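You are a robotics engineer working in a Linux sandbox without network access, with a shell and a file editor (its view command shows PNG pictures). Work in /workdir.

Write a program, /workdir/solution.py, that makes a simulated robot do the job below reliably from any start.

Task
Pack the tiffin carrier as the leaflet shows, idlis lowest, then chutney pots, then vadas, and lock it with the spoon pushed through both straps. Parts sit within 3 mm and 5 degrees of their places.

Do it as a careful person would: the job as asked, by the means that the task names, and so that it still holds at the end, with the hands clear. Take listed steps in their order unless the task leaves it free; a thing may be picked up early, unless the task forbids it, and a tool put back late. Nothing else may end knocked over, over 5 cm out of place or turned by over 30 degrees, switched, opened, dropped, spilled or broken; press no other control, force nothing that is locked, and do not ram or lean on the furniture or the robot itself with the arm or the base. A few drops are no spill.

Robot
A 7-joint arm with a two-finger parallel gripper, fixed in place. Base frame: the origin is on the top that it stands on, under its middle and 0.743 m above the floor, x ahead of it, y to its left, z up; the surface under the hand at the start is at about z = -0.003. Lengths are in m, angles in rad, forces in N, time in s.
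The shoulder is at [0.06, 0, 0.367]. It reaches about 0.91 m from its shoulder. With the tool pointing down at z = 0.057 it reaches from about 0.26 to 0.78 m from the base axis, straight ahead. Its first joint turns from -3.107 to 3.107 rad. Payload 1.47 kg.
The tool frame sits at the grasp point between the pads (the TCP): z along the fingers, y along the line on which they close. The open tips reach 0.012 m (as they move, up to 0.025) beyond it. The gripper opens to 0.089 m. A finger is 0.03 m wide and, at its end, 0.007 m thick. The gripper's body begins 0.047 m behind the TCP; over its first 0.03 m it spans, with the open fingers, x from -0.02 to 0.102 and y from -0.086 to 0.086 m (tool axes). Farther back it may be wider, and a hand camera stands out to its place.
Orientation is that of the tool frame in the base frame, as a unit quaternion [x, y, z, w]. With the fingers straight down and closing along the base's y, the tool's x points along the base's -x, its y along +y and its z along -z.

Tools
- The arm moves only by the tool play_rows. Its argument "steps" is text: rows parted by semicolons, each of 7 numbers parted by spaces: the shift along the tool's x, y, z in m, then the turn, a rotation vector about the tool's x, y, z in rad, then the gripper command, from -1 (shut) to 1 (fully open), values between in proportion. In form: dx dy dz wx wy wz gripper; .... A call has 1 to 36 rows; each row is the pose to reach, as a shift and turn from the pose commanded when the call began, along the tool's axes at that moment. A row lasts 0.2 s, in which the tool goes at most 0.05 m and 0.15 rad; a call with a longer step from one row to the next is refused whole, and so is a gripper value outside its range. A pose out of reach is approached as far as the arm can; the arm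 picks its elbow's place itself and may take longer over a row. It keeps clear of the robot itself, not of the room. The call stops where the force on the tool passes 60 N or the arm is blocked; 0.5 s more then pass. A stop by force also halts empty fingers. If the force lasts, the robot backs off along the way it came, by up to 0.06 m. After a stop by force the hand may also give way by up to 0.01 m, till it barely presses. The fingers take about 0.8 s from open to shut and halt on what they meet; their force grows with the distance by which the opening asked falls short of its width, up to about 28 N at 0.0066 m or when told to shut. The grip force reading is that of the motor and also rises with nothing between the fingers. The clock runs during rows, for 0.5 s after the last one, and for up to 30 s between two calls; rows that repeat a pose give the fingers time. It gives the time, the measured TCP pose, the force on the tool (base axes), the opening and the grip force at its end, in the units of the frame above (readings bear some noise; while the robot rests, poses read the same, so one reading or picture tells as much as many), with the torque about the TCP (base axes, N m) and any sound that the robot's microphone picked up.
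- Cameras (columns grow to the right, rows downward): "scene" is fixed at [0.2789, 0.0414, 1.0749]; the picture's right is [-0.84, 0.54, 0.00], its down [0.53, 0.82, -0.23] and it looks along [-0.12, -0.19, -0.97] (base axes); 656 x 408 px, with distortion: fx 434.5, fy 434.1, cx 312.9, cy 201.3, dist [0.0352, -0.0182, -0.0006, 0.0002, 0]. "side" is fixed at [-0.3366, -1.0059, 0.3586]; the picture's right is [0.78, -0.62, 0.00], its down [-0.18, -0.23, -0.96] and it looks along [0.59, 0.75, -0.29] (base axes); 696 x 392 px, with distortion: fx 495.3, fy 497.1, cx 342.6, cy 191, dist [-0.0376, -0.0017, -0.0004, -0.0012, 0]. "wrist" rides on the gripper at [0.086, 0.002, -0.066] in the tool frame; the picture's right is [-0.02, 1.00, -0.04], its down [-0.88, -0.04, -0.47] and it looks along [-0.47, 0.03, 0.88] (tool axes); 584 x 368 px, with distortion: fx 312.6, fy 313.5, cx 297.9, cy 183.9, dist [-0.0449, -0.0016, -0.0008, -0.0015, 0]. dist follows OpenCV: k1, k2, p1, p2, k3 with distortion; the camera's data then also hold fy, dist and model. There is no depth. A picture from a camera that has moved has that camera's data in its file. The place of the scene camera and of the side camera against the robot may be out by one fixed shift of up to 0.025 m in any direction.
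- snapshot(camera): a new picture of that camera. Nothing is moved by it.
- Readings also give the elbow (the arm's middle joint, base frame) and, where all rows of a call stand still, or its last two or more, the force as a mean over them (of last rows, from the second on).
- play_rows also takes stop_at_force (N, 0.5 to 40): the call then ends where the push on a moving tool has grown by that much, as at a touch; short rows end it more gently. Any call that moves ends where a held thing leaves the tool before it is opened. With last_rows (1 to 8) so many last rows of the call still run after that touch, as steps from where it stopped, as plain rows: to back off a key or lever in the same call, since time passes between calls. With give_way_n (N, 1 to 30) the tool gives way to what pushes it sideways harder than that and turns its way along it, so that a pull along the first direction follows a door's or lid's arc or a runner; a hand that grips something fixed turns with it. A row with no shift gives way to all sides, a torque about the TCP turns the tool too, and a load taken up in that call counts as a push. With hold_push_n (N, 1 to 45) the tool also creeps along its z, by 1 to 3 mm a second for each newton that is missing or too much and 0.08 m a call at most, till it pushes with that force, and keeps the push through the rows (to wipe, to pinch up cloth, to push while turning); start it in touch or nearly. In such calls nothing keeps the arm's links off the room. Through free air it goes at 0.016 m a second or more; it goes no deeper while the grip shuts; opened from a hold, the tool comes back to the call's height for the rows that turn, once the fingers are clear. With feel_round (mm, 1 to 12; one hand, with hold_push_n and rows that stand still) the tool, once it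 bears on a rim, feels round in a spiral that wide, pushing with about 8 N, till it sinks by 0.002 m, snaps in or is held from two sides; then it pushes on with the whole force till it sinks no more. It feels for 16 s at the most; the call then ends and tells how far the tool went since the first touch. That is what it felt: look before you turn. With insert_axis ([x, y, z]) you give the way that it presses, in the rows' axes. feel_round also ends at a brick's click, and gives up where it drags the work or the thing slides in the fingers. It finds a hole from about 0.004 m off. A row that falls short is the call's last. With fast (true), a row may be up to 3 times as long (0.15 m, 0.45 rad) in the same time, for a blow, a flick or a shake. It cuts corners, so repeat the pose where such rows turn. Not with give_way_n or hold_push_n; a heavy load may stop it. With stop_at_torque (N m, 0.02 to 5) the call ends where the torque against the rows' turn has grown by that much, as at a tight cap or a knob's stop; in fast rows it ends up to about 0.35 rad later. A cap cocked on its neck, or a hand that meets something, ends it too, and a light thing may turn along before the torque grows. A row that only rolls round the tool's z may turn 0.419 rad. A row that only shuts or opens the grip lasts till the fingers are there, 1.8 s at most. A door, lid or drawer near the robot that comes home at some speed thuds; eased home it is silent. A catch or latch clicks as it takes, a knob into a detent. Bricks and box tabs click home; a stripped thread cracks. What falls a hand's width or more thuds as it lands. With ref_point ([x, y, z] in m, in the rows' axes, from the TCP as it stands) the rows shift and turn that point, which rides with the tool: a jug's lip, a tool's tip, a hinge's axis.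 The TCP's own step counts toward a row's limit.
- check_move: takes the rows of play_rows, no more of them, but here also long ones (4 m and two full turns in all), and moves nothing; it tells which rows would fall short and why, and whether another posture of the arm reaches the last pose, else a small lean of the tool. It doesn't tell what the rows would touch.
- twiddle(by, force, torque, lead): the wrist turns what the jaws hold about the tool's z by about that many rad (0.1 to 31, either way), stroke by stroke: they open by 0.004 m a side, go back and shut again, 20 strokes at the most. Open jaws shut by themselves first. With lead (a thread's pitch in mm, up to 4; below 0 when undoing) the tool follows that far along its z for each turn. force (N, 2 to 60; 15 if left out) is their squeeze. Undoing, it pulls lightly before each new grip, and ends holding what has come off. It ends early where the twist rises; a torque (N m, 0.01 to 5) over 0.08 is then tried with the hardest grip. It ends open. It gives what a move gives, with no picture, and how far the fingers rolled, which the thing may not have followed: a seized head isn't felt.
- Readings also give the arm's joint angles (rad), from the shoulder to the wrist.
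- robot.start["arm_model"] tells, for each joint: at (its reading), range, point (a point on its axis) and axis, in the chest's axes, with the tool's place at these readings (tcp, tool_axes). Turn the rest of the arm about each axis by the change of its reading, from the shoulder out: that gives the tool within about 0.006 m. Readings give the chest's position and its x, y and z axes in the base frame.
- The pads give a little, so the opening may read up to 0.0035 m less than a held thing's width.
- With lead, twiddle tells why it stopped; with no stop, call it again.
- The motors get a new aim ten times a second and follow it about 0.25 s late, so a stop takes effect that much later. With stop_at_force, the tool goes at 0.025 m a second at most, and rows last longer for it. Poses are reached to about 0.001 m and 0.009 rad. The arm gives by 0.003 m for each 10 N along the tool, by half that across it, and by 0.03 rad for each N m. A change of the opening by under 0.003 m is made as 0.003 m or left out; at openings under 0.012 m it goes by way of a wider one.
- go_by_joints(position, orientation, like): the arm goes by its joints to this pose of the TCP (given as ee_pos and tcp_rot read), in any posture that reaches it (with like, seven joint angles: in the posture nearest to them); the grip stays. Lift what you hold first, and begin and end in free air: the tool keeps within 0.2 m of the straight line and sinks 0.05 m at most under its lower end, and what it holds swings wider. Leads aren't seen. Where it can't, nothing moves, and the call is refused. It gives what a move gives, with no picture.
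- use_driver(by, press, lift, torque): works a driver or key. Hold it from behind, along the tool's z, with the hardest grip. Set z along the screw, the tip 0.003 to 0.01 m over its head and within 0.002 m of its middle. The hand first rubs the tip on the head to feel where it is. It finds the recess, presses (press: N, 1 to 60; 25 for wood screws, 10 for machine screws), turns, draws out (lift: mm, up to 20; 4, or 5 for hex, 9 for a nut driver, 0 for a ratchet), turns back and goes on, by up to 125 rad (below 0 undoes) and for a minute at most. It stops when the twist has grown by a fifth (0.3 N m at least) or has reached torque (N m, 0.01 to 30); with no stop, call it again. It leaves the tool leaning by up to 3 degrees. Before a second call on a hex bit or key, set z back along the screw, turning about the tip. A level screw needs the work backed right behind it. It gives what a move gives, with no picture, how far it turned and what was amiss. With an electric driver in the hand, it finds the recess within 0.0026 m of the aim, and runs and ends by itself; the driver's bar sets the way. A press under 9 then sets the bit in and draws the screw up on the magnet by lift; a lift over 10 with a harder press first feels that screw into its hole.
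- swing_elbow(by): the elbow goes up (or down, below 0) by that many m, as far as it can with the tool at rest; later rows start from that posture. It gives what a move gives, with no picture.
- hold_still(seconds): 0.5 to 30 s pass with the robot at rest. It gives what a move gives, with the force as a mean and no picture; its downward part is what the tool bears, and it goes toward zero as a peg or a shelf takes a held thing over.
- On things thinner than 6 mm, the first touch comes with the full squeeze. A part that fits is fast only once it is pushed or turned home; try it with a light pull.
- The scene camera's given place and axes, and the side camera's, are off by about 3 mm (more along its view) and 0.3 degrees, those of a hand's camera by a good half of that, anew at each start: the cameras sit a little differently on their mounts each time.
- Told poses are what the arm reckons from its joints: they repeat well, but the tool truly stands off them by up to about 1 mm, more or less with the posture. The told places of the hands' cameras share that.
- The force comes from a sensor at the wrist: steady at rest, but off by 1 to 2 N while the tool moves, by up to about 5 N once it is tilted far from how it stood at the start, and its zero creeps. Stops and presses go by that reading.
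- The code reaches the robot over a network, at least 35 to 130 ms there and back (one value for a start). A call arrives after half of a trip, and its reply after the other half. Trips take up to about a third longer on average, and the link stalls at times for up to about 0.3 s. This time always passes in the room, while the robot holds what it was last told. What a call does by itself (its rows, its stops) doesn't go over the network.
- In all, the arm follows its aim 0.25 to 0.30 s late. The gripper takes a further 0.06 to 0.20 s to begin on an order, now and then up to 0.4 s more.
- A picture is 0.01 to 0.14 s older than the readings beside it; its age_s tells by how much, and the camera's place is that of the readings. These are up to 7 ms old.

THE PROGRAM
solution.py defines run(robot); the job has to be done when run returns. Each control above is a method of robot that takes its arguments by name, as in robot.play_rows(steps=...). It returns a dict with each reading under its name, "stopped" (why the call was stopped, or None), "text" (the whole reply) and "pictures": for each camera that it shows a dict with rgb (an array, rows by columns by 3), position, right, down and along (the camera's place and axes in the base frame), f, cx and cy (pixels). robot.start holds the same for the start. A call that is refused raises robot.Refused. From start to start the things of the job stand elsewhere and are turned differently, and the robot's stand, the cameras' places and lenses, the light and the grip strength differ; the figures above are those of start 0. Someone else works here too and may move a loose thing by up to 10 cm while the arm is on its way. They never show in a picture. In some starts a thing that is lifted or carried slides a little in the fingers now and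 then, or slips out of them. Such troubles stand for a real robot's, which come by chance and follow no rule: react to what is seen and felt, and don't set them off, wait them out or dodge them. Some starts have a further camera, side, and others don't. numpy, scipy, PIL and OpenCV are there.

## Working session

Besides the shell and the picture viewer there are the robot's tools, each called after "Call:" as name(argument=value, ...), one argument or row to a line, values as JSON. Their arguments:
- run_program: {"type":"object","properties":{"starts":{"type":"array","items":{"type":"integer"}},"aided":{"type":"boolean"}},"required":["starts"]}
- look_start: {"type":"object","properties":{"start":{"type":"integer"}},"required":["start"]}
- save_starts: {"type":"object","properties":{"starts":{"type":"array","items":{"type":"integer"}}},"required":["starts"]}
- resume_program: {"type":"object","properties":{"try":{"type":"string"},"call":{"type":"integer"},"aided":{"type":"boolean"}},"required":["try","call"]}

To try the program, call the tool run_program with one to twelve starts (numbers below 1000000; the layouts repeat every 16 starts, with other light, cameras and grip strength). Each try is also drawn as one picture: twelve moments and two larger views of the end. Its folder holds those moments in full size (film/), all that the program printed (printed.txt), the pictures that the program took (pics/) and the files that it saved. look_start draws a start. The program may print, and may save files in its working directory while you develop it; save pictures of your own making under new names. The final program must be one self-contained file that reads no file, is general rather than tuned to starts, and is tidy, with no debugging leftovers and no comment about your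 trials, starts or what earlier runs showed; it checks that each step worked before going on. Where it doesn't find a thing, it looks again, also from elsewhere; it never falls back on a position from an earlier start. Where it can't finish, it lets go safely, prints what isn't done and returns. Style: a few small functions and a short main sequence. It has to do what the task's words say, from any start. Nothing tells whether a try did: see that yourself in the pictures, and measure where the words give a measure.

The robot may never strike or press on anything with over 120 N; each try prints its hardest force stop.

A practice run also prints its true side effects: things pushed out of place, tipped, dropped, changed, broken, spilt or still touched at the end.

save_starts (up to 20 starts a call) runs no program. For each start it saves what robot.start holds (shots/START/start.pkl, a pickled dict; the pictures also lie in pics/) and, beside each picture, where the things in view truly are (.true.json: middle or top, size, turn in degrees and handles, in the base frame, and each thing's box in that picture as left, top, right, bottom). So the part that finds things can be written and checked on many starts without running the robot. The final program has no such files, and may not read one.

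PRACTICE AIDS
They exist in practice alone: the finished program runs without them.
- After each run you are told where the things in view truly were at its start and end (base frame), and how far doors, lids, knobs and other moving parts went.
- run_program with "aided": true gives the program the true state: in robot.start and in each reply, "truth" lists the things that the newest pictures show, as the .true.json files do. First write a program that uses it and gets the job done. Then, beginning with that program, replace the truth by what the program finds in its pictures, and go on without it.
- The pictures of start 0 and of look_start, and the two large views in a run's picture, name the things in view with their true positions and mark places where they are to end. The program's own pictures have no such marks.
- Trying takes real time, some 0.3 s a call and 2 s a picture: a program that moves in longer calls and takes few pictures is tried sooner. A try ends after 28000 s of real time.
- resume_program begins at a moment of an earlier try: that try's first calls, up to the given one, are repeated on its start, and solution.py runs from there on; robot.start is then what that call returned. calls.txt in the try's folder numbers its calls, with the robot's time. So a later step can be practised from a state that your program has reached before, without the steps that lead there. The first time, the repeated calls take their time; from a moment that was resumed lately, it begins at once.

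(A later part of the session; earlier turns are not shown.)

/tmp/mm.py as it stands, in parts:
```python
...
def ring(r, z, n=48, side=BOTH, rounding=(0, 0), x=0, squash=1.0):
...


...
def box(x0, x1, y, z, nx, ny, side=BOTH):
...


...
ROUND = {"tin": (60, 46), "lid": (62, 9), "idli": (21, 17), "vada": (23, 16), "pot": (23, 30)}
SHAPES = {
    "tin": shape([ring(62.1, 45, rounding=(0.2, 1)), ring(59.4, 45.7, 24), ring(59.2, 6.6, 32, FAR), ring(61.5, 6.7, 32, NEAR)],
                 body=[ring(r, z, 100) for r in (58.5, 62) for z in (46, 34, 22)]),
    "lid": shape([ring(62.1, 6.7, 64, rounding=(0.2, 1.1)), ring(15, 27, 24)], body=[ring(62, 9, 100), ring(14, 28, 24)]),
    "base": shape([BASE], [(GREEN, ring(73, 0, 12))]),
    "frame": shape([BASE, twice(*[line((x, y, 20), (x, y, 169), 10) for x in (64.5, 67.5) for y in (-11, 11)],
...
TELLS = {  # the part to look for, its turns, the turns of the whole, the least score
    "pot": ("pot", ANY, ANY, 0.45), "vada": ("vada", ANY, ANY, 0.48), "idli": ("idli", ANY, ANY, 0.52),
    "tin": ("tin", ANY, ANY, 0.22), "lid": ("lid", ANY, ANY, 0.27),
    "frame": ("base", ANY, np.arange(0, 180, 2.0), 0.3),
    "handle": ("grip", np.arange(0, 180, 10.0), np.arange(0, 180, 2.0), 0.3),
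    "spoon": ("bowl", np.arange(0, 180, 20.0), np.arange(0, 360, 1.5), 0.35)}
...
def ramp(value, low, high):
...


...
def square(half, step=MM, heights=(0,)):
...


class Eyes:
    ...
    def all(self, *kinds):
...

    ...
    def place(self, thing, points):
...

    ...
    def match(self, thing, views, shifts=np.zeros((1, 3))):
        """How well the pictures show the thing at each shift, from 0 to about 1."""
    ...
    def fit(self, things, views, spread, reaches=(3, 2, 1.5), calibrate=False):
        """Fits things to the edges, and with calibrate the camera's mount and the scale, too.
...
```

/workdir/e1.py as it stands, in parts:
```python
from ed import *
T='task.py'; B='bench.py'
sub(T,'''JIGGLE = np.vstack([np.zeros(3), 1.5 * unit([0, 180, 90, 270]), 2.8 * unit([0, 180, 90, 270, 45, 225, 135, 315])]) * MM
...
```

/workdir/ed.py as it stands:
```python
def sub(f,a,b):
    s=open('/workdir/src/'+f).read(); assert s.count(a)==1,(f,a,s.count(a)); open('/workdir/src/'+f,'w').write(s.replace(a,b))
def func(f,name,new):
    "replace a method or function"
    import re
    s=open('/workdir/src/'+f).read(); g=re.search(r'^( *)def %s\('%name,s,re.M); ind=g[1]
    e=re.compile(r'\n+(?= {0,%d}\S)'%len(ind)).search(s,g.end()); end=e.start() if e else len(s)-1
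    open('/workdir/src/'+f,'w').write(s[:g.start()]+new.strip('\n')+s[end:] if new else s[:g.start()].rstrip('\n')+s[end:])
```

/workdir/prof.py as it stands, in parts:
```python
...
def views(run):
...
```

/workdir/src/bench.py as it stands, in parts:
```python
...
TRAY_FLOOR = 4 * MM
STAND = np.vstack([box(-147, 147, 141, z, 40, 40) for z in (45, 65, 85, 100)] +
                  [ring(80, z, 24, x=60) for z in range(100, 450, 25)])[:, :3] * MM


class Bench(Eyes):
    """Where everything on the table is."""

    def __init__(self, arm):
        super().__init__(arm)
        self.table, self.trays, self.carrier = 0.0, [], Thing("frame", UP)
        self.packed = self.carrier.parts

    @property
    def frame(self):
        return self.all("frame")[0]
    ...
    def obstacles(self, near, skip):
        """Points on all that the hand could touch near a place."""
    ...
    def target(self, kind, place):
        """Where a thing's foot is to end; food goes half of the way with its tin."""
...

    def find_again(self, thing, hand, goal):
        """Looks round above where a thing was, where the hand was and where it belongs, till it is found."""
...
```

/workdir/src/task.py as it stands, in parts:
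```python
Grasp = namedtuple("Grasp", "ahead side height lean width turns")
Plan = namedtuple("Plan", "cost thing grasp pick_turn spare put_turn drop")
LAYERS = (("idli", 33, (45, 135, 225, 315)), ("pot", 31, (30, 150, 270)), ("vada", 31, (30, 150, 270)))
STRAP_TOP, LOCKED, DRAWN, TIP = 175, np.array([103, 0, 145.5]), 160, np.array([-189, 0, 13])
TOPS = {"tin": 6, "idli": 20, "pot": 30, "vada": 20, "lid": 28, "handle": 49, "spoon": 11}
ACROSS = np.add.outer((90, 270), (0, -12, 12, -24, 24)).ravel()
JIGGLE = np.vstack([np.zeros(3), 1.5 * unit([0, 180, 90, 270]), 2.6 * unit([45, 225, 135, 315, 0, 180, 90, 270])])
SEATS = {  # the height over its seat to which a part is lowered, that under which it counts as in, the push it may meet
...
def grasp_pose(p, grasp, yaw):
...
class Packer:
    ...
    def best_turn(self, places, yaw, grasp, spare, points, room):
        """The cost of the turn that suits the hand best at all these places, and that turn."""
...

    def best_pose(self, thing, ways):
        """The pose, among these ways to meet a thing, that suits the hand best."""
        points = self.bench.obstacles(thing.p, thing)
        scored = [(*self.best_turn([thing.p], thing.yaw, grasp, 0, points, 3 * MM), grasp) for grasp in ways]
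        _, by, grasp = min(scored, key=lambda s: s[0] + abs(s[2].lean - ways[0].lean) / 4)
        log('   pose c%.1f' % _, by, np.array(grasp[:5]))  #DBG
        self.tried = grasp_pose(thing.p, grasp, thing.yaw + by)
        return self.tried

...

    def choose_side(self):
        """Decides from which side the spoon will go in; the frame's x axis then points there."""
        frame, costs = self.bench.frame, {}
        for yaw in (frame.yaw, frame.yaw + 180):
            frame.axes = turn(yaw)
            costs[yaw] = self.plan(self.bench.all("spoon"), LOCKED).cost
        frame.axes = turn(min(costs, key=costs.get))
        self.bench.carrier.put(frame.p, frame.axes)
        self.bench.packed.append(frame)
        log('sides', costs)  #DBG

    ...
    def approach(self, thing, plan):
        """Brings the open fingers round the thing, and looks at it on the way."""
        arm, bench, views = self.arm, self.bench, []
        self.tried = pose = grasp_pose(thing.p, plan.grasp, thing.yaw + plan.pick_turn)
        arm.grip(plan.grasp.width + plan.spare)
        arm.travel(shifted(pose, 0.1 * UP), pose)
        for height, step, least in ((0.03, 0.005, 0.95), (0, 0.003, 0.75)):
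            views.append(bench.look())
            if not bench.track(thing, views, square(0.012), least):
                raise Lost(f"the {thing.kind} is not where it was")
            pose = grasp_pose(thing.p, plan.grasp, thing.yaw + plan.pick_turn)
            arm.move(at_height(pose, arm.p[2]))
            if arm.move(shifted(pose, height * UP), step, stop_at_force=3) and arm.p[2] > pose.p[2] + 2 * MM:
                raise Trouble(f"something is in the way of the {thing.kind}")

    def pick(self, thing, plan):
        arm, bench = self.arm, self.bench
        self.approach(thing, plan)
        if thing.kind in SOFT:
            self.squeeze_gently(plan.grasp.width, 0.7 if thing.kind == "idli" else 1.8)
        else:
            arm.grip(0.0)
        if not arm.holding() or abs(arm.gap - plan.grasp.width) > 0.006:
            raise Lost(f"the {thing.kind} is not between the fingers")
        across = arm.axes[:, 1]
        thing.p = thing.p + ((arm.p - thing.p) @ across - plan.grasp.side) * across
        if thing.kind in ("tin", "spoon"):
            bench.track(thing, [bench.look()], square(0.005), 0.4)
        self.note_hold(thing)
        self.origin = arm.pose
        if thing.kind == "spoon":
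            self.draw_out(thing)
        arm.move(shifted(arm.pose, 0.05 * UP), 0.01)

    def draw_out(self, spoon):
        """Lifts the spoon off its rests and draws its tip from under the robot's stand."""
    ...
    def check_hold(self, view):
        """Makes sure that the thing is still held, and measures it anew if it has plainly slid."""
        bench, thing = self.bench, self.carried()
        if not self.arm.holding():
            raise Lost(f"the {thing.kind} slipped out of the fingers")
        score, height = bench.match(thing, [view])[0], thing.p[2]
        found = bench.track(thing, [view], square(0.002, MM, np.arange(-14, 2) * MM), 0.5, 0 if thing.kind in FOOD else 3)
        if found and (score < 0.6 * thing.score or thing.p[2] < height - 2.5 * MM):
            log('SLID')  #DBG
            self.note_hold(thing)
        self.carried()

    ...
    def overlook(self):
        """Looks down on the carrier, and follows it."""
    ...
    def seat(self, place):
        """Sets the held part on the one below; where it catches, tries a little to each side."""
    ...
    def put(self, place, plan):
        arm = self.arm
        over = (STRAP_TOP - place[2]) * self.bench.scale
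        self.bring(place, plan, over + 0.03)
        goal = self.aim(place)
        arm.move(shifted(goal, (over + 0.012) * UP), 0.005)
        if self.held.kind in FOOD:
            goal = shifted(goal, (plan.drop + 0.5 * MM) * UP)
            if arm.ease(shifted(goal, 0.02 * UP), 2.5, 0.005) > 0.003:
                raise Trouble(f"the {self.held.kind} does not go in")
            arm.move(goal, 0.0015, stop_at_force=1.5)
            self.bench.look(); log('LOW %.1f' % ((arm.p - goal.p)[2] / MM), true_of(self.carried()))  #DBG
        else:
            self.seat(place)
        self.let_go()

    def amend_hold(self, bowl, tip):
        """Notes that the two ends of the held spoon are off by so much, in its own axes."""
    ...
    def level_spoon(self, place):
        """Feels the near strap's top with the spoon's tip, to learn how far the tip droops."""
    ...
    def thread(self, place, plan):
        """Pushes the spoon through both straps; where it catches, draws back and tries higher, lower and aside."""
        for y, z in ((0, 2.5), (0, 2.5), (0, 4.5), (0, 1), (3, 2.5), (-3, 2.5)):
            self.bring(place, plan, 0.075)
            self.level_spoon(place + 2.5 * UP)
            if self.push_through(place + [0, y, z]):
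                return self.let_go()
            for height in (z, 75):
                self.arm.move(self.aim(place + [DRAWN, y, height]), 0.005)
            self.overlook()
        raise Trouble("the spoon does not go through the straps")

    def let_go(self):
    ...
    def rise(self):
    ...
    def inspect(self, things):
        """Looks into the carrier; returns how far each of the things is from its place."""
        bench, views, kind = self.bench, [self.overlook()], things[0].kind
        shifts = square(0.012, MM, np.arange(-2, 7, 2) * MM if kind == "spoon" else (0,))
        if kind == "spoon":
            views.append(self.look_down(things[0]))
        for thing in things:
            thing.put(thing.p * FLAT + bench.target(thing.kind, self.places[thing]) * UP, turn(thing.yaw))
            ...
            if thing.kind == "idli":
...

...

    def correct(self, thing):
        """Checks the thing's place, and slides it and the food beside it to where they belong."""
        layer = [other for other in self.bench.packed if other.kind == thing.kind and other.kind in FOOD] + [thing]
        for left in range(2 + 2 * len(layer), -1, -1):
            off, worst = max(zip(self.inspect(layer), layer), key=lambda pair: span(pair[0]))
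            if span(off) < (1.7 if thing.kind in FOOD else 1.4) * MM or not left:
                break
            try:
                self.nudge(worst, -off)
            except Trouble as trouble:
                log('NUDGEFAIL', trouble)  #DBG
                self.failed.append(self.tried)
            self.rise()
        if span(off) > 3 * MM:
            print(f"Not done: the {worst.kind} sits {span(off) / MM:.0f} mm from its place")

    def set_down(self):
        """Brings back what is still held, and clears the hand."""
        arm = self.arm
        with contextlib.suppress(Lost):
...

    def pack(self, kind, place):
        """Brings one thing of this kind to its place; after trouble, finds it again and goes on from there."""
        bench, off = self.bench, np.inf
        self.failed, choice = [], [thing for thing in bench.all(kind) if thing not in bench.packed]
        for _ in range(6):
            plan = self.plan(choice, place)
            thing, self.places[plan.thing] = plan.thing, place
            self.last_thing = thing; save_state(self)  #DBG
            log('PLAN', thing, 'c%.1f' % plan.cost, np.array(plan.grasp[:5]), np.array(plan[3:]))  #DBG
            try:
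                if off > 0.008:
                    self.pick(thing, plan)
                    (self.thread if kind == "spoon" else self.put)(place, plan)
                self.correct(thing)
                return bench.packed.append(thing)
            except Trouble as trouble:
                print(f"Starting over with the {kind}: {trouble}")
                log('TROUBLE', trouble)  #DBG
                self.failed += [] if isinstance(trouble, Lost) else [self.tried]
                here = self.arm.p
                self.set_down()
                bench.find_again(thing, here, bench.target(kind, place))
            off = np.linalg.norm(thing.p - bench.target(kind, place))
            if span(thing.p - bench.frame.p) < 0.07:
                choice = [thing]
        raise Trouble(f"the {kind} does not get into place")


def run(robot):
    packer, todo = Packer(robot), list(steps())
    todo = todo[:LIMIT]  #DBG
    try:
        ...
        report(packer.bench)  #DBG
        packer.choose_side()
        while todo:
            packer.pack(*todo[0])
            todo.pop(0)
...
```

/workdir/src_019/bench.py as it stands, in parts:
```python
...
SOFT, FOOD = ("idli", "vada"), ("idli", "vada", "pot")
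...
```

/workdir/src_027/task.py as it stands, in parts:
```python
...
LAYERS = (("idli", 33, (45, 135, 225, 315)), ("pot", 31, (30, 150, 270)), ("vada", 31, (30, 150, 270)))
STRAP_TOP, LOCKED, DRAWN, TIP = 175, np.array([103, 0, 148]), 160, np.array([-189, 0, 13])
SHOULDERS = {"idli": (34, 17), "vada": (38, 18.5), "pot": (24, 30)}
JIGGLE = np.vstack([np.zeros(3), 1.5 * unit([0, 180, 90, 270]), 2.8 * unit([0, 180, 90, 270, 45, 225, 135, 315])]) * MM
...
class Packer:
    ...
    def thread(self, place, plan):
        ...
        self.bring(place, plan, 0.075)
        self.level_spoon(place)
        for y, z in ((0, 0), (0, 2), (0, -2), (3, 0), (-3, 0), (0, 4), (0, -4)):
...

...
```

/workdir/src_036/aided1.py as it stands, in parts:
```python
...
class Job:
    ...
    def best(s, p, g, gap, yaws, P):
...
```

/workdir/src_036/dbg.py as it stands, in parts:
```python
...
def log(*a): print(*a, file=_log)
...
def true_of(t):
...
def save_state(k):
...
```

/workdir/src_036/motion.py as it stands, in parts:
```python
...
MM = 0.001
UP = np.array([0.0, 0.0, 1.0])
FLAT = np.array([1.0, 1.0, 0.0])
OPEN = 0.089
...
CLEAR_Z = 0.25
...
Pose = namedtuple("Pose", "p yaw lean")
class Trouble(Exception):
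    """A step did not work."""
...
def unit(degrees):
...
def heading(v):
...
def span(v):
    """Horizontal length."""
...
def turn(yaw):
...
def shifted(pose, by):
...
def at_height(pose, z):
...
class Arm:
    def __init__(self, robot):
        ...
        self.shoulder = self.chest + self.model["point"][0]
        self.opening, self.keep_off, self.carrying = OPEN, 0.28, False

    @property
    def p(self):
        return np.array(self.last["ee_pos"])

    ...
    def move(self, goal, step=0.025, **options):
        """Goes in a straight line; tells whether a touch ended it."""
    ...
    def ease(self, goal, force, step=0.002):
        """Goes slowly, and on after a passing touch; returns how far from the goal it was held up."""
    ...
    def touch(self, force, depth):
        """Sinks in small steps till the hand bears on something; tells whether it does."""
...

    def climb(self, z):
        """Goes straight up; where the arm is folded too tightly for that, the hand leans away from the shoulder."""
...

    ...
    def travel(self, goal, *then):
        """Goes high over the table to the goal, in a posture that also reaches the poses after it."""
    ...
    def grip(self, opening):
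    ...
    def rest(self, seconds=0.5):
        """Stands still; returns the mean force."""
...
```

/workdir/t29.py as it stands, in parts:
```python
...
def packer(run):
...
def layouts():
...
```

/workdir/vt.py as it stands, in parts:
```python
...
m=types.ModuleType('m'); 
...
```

```bash
cd /workdir && cp -r src src_040 && cat > e2.py <<'E'
from ed import *
# arm offset, drag
sub('motion.py','''        self.opening, self.keep_off, self.carrying = OPEN, 0.28, False
''','''        self.opening, self.keep_off, self.carrying, self.offset = OPEN, 0.28, False, np.zeros(3)
''')
sub('motion.py','return np.array(self.last["ee_pos"])','return self.last["ee_pos"] + self.offset')
sub('motion.py','''    def climb(self, z):''','''    def drag(self, by, free):
        """Goes level by so much, while the hand bears down with about 2 N more than its free reading."""
        way, left = by * FLAT / span(by), span(by)
        for _ in range(30):
            push, start = self.rest()[2] - free, self.p
            self.move(shifted(self.pose, ((push > 0.5) * way + np.clip((push - 2) / 4, -0.6, 0.7) * UP) * MM))
            left -= (push > 0.5) * (self.p - start) @ way
            if left < 0.4 * MM:
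                return

    def climb(self, z):''')
# stand
sub('bench.py','''STAND = np.vstack([box(-147, 147, 141, z, 40, 40) for z in (45, 65, 85, 100)] +
                  [ring(80, z, 24, x=60) for z in range(100, 450, 25)])[:, :3] * MM''',
'''PLATE = np.vstack([box(-147, 147, 180, z, 40, 50)[:, :3] + [0, 39, 0] for z in (50, 65, 85, 100)]) * MM
STAND = np.vstack([PLATE] + [ring(80, z, 24, x=60)[:, :3] * MM for z in range(100, 450, 25)])''')
func('bench.py','track','''
    def track(self, thing, views, shifts, least, spins=(0,), hinge=None):
        """Follows a thing that should be about where it was, or turned round a hinge; tells whether it is."""
        p, axes, scores = thing.p, thing.axes, []
        was = self.match(thing, views[-1:])[0]  #DBG
        pivot, axis = hinge or (p, UP)
        turns = Rotation.from_rotvec(np.outer(spins, axis), degrees=True).as_matrix()
        for by, change in zip(spins, turns):
            thing.put(pivot + change @ (p - pivot), change @ axes)
            scores.append(self.match(thing, views, shifts) - 0.08 * ramp(span(shifts), 0, 0.007) - min(abs(by), 4) / 100)
        spin, shift = divmod(np.argmax(scores), len(shifts))
        thing.put(pivot + turns[spin] @ (p - pivot) + shifts[shift], turns[spin] @ axes)
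        self.fit([thing], views, (3, 3 * shifts[:, 2].any(), 3 * bool(hinge), 0 if thing.kind in ROUND else 2))
        thing.score = self.match(thing, views[-1:])[0]
        found = thing.score > least * TELLS[thing.kind][3]
        log('track' if found else 'LOST', thing, 'by', np.round((thing.p - p) / MM, 1), true_of(thing), 'was%.2f' % was, '+%d' % len(thing.parts))  #DBG
        if not found:
            thing.put(p, axes)
        return found
''')
sub('task.py','''        found = bench.track(thing, [view], square(0.002, MM, np.arange(-14, 2) * MM), 0.5, 0 if thing.kind in FOOD else 3)
''','''        swing = () if thing.kind in FOOD else (range(-12, 13, 3), (self.arm.p + 0.015 * self.arm.axes[:, 2], self.arm.axes[:, 1]))
        found = bench.track(thing, [view], square(0.002, MM, np.arange(-14, 2) * MM), 0.5, *swing)
''')
sub('task.py','''        self.origin = arm.pose
        if thing.kind == "spoon":
            self.draw_out(thing)
        arm.move(shifted(arm.pose, 0.05 * UP), 0.01)
''','''        self.lift(thing)
''')
func('task.py','draw_out','''
    def lift(self, thing):
        """Lifts a thing; where it reaches under the plate of the robot's stand, draws it out first."""
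        arm, points = self.arm, self.bench.place(thing, SHAPES[thing.kind].body)
        way, by = unit(heading(off_plate(thing.p))), np.zeros(3)
        while span(off_plate(points + by)).min() < (0.012 if thing.kind == "spoon" else MM):
            by = by + 0.003 * way
        self.origin, arm.keep_off = shifted(arm.pose, by), 0.38 if thing.kind == "spoon" else 0.28
        if by.any():
            arm.move(shifted(arm.pose, 0.012 * UP), 0.004)
            arm.move(shifted(arm.pose, by), 0.006)
        arm.move(shifted(self.origin, 0.06 * UP), 0.01)
''')
sub('bench.py','''

class Bench(Eyes):''','''

def off_plate(points):
    return points - np.clip(points, PLATE.min(0), PLATE.max(0))


class Bench(Eyes):''')
# nudge, gauge
func('task.py','nudge','''
    def touch_top(self, thing):
        """Sets the fingertips lightly on a thing; returns how far above its seen top that is, and the free force."""
        arm, scale = self.arm, self.bench.scale
        gap, turns = 18 * scale * (thing.kind == "idli"), np.arange(0, 360, 10.0)
        pose = self.best_pose(thing, [Grasp(ahead * MM, 0, TOPS[thing.kind] * scale + abs(lean) / 4700, lean, gap, turns)
                                      for lean in (0, -6, 6, -12, 12) for ahead in (0, -5, 5)])
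        arm.grip(gap)
        arm.travel(at_height(pose, CLEAR_Z), pose)
        if arm.ease(shifted(pose, 0.012 * UP), 2, 0.005) < 0.003:
            free = arm.rest()[2]
            if arm.move(shifted(pose, 0.004 * UP), 0.001, stop_at_force=1.5) or arm.touch(0.8, 0.01):
                return arm.p[2] - pose.p[2], free
        raise Trouble(f"the fingers miss the {thing.kind}")

    def gauge(self):
        """Touches the frame's floor, so that the arm's heights agree with those seen."""
        for _ in range(3):
            was, high = self.bench.frame.p, np.inf
            with contextlib.suppress(Trouble):
                high, _ = self.touch_top(self.bench.frame)
            self.rise()
            self.overlook()
            log('GAUGE %.1f' % (high / MM), true_of(self.bench.frame))  #DBG
            if abs(high) < 0.005 and span(self.bench.frame.p - was) < 0.02:
                self.arm.offset = -high * UP
                return
''')
func('task.py','correct','''
    def correct(self, thing):
        """Checks the thing's place, and slides it and the food beside it to where they belong."""
        layer = [other for other in self.bench.packed if other.kind == thing.kind and other.kind in FOOD] + [thing]
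        for left in range(2 + 2 * len(layer), -1, -1):
            off, worst = max(zip(self.inspect(layer), layer), key=lambda pair: span(pair[0]))
            if span(off) < NEAR_ENOUGH.get(thing.kind, 1.7) * MM or not left:
                break
            log('NUDGE', worst.kind, np.round(-off / MM, 1))  #DBG
            try:
                self.arm.drag(-off, self.touch_top(worst)[1])
                worst.p = worst.p - off / 2
            except Trouble as trouble:
                log('NUDGEFAIL', trouble)  #DBG
                self.failed.append(self.tried)
            self.rise()
        if span(off) > 3 * MM:
            print(f"Not done: the {worst.kind} sits {span(off) / MM:.0f} mm from its place")
''')
sub('task.py','''"handle": 49, "spoon": 11}
''','''"handle": 49, "spoon": 11, "frame": 4}
NEAR_ENOUGH = {"tin": 1.4, "lid": 1.6, "handle": 3}
''')
sub('task.py','''        packer.choose_side()
''','''        packer.choose_side()
        packer.gauge()
''')
# spoon height
sub('task.py','np.array([103, 0, 145.5])','np.array([103, 0, 148])')
sub('task.py','((0, 2.5), (0, 2.5), (0, 4.5), (0, 1), (3, 2.5), (-3, 2.5))','((0, 0), (0, 0), (0, 2), (0, -1.5), (3, 0), (-3, 0))')
sub('task.py','self.level_spoon(place + 2.5 * UP)','self.level_spoon(place)')
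sub('task.py','square(0.012), least):','square(0.012), least * (0.7 if thing.kind == "spoon" else 1)):')
sub('task.py','np.arange(-2, 7, 2) * MM','np.arange(-4, 5, 2) * MM')
# turning the carrier
func('task.py','choose_side','''
    def spoon_turn(self, turns):
        """Which of these turns of the frame suits the spoon's way best; a half turn is no more than a change of sides."""
        frame, axes, costs = self.bench.frame, self.bench.frame.axes, {}
        for by in turns:
            frame.axes = turn(by) @ axes
            costs[by] = self.plan(self.bench.all("spoon"), LOCKED).cost + 15 * bool(by % 180)
        frame.axes = axes
        log('sides', {by: round(float(cost), 1) for by, cost in costs.items()})  #DBG
        return min(costs, key=costs.get)

    def choose_side(self):
        """Decides from which side the spoon will go in; the frame's x axis then points there."""
        frame = self.bench.frame
        if self.spoon_turn(np.r_[SWIVELS, SWIVELS + 180]) > 90:
            frame.axes = turn(frame.yaw + 180)
        self.bench.carrier.put(frame.p, frame.axes)
        self.bench.packed.append(frame)

    def make_room(self):
        """Turns the carrier a little by its handle, where the spoon has no room before the strap."""
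        arm, carrier, start = self.arm, self.bench.carrier, self.arm.pose
        by = self.spoon_turn(SWIVELS)
        with contextlib.suppress(OutOfReach):
            for spin in (by / 2, by + np.sign(by), by) if by else ():
                arm.move(Pose(carrier.p + turn(spin) @ (start.p - carrier.p), start.yaw + spin, start.lean))
        carrier.put(carrier.p, turn(arm.pose.yaw - start.yaw) @ carrier.axes)
''')
sub('task.py','''            self.seat(place)
        self.let_go()''','''            self.seat(place)
        if self.held.kind == "handle":
            self.make_room()
        self.let_go()''')
sub('task.py','''JIGGLE =''','''SWIVELS = np.array([0, -23, 23])
JIGGLE =''')
# laying out
sub('task.py','''    def pack(self, kind, place):''','''    def lay_out(self, spoon):
        """Where the spoon's bowl is hard to get at, takes the spoon by its stem to the middle of the tray."""
        bench, was, cost = self.bench, spoon.p, self.plan([spoon], LOCKED).cost
        middle = sum(rim.axes[:, 0] * (rim.axes[:, 0] @ rim.p) for rim in bench.trays[0]) / 2
        by = (middle - bench.place(spoon, STEM)) * FLAT
        spoon.p = was + by
        gain, spoon.p = cost - self.plan([spoon], LOCKED).cost, was
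        log('LAYOUT gain %.1f' % gain)  #DBG
        if gain > 28:
            ways = [Grasp(STEM[0] * bench.scale * unit(end)[0], 0, (4 + abs(lean) / 5) * MM, lean, 9 * bench.scale, (end,))
                    for lean in (0, -15, 12, 22, 33) for end in (0, 180)]
            _, end, grasp = self.best_way(spoon, ways, 0.014)
            self.pick(spoon, Plan(0, spoon, grasp, end, 0.014, 0, 0))
            self.origin = shifted(grasp_pose(was + by, grasp, self.origin.yaw), -3 * MM * UP)
            self.set_down()
            bench.find_again(spoon, was, was)

    def pack(self, kind, place):''')
func('task.py','best_pose','''
    def best_way(self, thing, ways, spare=0):
        """The cost, the turn and the way, among these ways to meet a thing, that suit the hand best."""
        points = self.bench.obstacles(thing.p, thing)
        scored = [(*self.best_turn([thing.p], thing.yaw, grasp, spare, points, 3 * MM), grasp) for grasp in ways]
        return min(scored, key=lambda s: s[0] + abs(s[2].lean - ways[0].lean) / 4)

    def best_pose(self, thing, ways):
        _, by, grasp = self.best_way(thing, ways)
        log('   pose c%.1f' % _, by, np.array(grasp[:5]))  #DBG
        self.tried = grasp_pose(thing.p, grasp, thing.yaw + by)
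        return self.tried
''')
sub('task.py','''STRAP_TOP, LOCKED, DRAWN, TIP = 175, np.array([103, 0, 148]), 160, np.array([-189, 0, 13])
''','''STRAP_TOP, LOCKED, DRAWN = 175, np.array([103, 0, 148]), 160
TIP, STEM = np.array([-189, 0, 13]), np.array([-70, 0, 13])
''')
func('task.py','pack','''
    def pack(self, kind, place):
        """Brings one thing of this kind to its place; after trouble, finds it again and goes on from there."""
        bench, off = self.bench, np.inf
        self.failed, choice = [], [thing for thing in bench.all(kind) if thing not in bench.packed]
        for _ in range(6):
            plan = self.plan(choice, place)
            thing, self.places[plan.thing] = plan.thing, place
            self.last_thing = thing; save_state(self)  #DBG
            log('PLAN', thing, 'c%.1f' % plan.cost, np.array(plan.grasp[:5]), np.array(plan[3:]))  #DBG
            try:
                if off > 0.008:
                    if kind == "spoon" and self.lay_out(thing, plan.cost):
                        continue
                    self.pick(thing, plan)
                    (self.thread if kind == "spoon" else self.put)(place, plan)
                self.correct(thing)
                return bench.packed.append(thing)
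            except Trouble as trouble:
                print(f"Starting over with the {kind}: {trouble}")
                log('TROUBLE', trouble)  #DBG
                self.failed += [] if isinstance(trouble, Lost) else [self.tried]
                here = self.arm.p
                self.set_down()
                bench.find_again(thing, here, bench.target(kind, place))
            off = np.linalg.norm(thing.p - bench.target(kind, place))
            if span(thing.p - bench.frame.p) < 0.07:
                choice = [thing]
        raise Trouble(f"the {kind} does not get into place")
''')
func('task.py','lay_out','''
    def lay_out(self, spoon, cost):
        """Takes the spoon by its stem to the middle of the tray, if its bowl is much handier there; tells whether it did."""
        bench, was = self.bench, spoon.p
        middle = sum(rim.axes[:, 0] * (rim.axes[:, 0] @ rim.p) for rim in bench.trays[0]) / 2
        spoon.p = goal = was + (middle - bench.place(spoon, STEM)) * FLAT - 3 * MM * UP
        gain, spoon.p = cost - self.plan([spoon], LOCKED).cost, was
        log('LAYOUT gain %.1f' % gain)  #DBG
        if gain < 28:
            return False
        ways = [Grasp(STEM[0] * bench.scale * unit(end)[0], 0, (4 + abs(lean) / 5) * MM, lean, 9 * bench.scale, (end,))
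                for lean in (0, -15, 12, 22, 33) for end in (0, 180)]
        cost, end, grasp = self.best_way(spoon, ways, 0.014)
        log('STEM c%.1f' % cost, end, np.array(grasp[:5]))  #DBG
        self.pick(spoon, Plan(cost, spoon, grasp, end, 0.014, end, 0))
        self.origin = grasp_pose(goal, grasp, self.origin.yaw)
        self.set_down()
        bench.find_again(spoon, was, goal)
        return True
''')
E
python3 e2.py && ./mk task.py dbg.py && cat > t35.py <<'E'
from t29 import *
for n,run in sorted(layouts().items()):
    k=packer(run); b=k.bench; sp=b.all('spoon')[0]; o=[]; m.log=lambda *a:o.append(' '.join(map(str,a))); t=time.time()
    k.choose_side(); by=k.spoon_turn(m.SWIVELS); b.frame.axes=m.turn(by)@b.frame.axes; h=b.all('handle')[0]; h.axes=b.frame.axes; p=k.plan([sp],m.LOCKED)
    k.pick=lambda *a:1/0
    try: k.lay_out(sp,p.cost)
    except ZeroDivisionError: pass
    print(n,by,'c%.0f lean%d %s'%(p.cost,p.grasp.lean,p.grasp.turns),*o[2:],re.sub(r'np.int64\(\S+\): ','',o[0]),'%.0fs'%(time.time()-t))
E
python3 t35.py
```

```text
0 0 c23 lean0 (180,) LAYOUT gain 22.5 sides {74.6, 40.2, 348.0, 22.7, 37.7, 37.7} 0s
1 0 c12 lean-15 (180,) LAYOUT gain 10.8 sides {11.6, 87.3, 25.4, 213.2, 192.3, 173.7} 0s
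2 0 c24 lean0 (180,) LAYOUT gain 24.3 sides {37.3, 39.4, 103.3, 24.3, 39.3, 39.3} 0s
3 23 c31 lean12 (180,) LAYOUT gain 28.8 STEM c57.2 0 [-0.08  0.    0.01 22.    0.01] sides {53.0, 53.9, 45.6, 335.7, 372.6, 340.2} 0s
4 0 c18 lean0 (180,) LAYOUT gain 18.0 sides {296.0, 208.4, 36.8, 18.2, 33.2, 33.1} 0s
5 23 c8 lean-15 (0,) LAYOUT gain 0.8 sides {86.1, 24.7, 23.4, 373.9, 552.9, 342.0} 0s
6 0 c0 lean0 (0,) LAYOUT gain -0.0 sides {142.6, 215.4, 339.3, 0.1, 15.3, 15.1} 0s
7 0 c17 lean0 (180,) LAYOUT gain 16.4 sides {27.0, 46.4, 31.5, 16.6, 33.5, 31.6} 0s
8 0 c0 lean0 (0,) LAYOUT gain -0.0 sides {0.1, 15.2, 24.7, 0.2, 15.2, 16.9} 0s
9 0 c51 lean12 (180,) LAYOUT gain 49.9 STEM c2.3 180 [ 0.06  0.    0.01 33.    0.01] sides {51.2, 61.4, 58.0, 51.2, 66.2, 67.7} 0s
10 0 c16 lean0 (0,) LAYOUT gain 15.9 sides {16.1, 31.1, 40.6, 18.9, 31.1, 36.2} 0s
11 0 c23 lean0 (180,) LAYOUT gain 18.9 sides {22.8, 33.3, 74.0, 24.0, 33.2, 59.7} 0s
12 0 c16 lean0 (180,) LAYOUT gain 14.5 sides {15.8, 30.8, 34.5, 176.2, 66.2, 151.8} 0s
13 0 c5 lean22 (180,) LAYOUT gain 3.6 sides {4.9, 19.8, 19.9, 4.9, 19.9, 19.8} 0s
14 0 c27 lean12 (0,) LAYOUT gain 27.0 sides {29.0, 44.0, 42.2, 27.3, 69.9, 42.2} 0s
15 0 c18 lean0 (0,) LAYOUT gain 17.4 sides {17.8, 32.6, 47.6, 18.2, 32.6, 33.2} 0s
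```

```bash
cd /workdir && cat > e2.py <<'E'
from ed import *
func('task.py','lay_out','''
    def lay_out(self, spoon, cost):
        """Takes the spoon by its stem to the middle of the tray, if its bowl is much handier there; tells whether it did."""
        bench, was = self.bench, spoon.p
        ways = [Grasp(STEM[0] * bench.scale * unit(end)[0], 0, (4 + abs(lean) / 5) * MM, lean, 9 * bench.scale, (end,))
                for lean in (0, -15, 12, 22, 33) for end in (0, 180)]
        first, end, grasp = self.best_way(spoon, ways, 0.014)
        middle = sum(rim.axes[:, 0] * (rim.axes[:, 0] @ rim.p) for rim in bench.trays[0]) / 2
        spoon.p = goal = was + (middle - bench.place(spoon, STEM)) * FLAT - 3 * MM * UP
        then, spoon.p = self.plan([spoon], LOCKED).cost, was
        log('LAYOUT %.1f %.1f %.1f' % (cost, first, then), end, np.array(grasp[:5]))  #DBG
        if cost < first + then + 28:
            return False
        self.pick(spoon, Plan(first, spoon, grasp, end, 0.014, end, 0))
        self.origin = grasp_pose(goal, grasp, self.origin.yaw)
        self.set_down()
        bench.find_again(spoon, was, goal)
        return True
''')
E
python3 e2.py && ./mk task.py dbg.py && python3 t35.py | cut -c1-75
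```

```text
0 0 c23 lean0 (180,) LAYOUT 22.7 59.1 0.2 180 [ 0.08  0.    0.01 33.    0.0
1 0 c12 lean-15 (180,) LAYOUT 11.6 3.6 0.8 0 [-0.07  0.    0.01 33.    0.01
2 0 c24 lean0 (180,) LAYOUT 24.3 0.0 0.0 180 [0.07 0.   0.   0.   0.01] sid
3 23 c31 lean12 (180,) LAYOUT 30.6 57.2 1.7 0 [-0.08  0.    0.01 22.    0.0
4 0 c18 lean0 (180,) LAYOUT 18.2 10.7 0.1 180 [0.07 0.   0.   0.   0.01] si
5 23 c8 lean-15 (0,) LAYOUT 8.3 20.8 7.5 0 [ -0.07   0.     0.01 -15.     0
6 0 c0 lean0 (0,) LAYOUT 0.1 34.2 0.1 0 [-0.07  0.    0.01 22.    0.01] sid
7 0 c17 lean0 (180,) LAYOUT 16.6 51.8 0.2 180 [  0.07   0.     0.01 -15.   
8 0 c0 lean0 (0,) LAYOUT 0.1 15.2 0.2 0 [-0.07  0.    0.    0.    0.01] sid
9 0 c51 lean12 (180,) LAYOUT 51.2 2.3 1.3 180 [ 0.06  0.    0.01 33.    0.0
10 0 c16 lean0 (0,) LAYOUT 16.1 10.6 0.2 0 [-0.07  0.    0.    0.    0.01] 
11 0 c23 lean0 (180,) LAYOUT 22.8 49.8 3.9 0 [-0.07  0.    0.01 22.    0.01
12 0 c16 lean0 (180,) LAYOUT 15.8 34.3 1.4 180 [ 0.07  0.    0.01 22.    0.
13 0 c5 lean22 (180,) LAYOUT 4.9 39.4 1.3 180 [ 0.07  0.    0.01 12.    0.0
14 0 c27 lean12 (0,) LAYOUT 27.3 19.3 0.2 0 [-0.07  0.    0.01 22.    0.01]
15 0 c18 lean0 (0,) LAYOUT 17.8 33.0 0.4 0 [-0.07  0.    0.01 33.    0.01] 
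```

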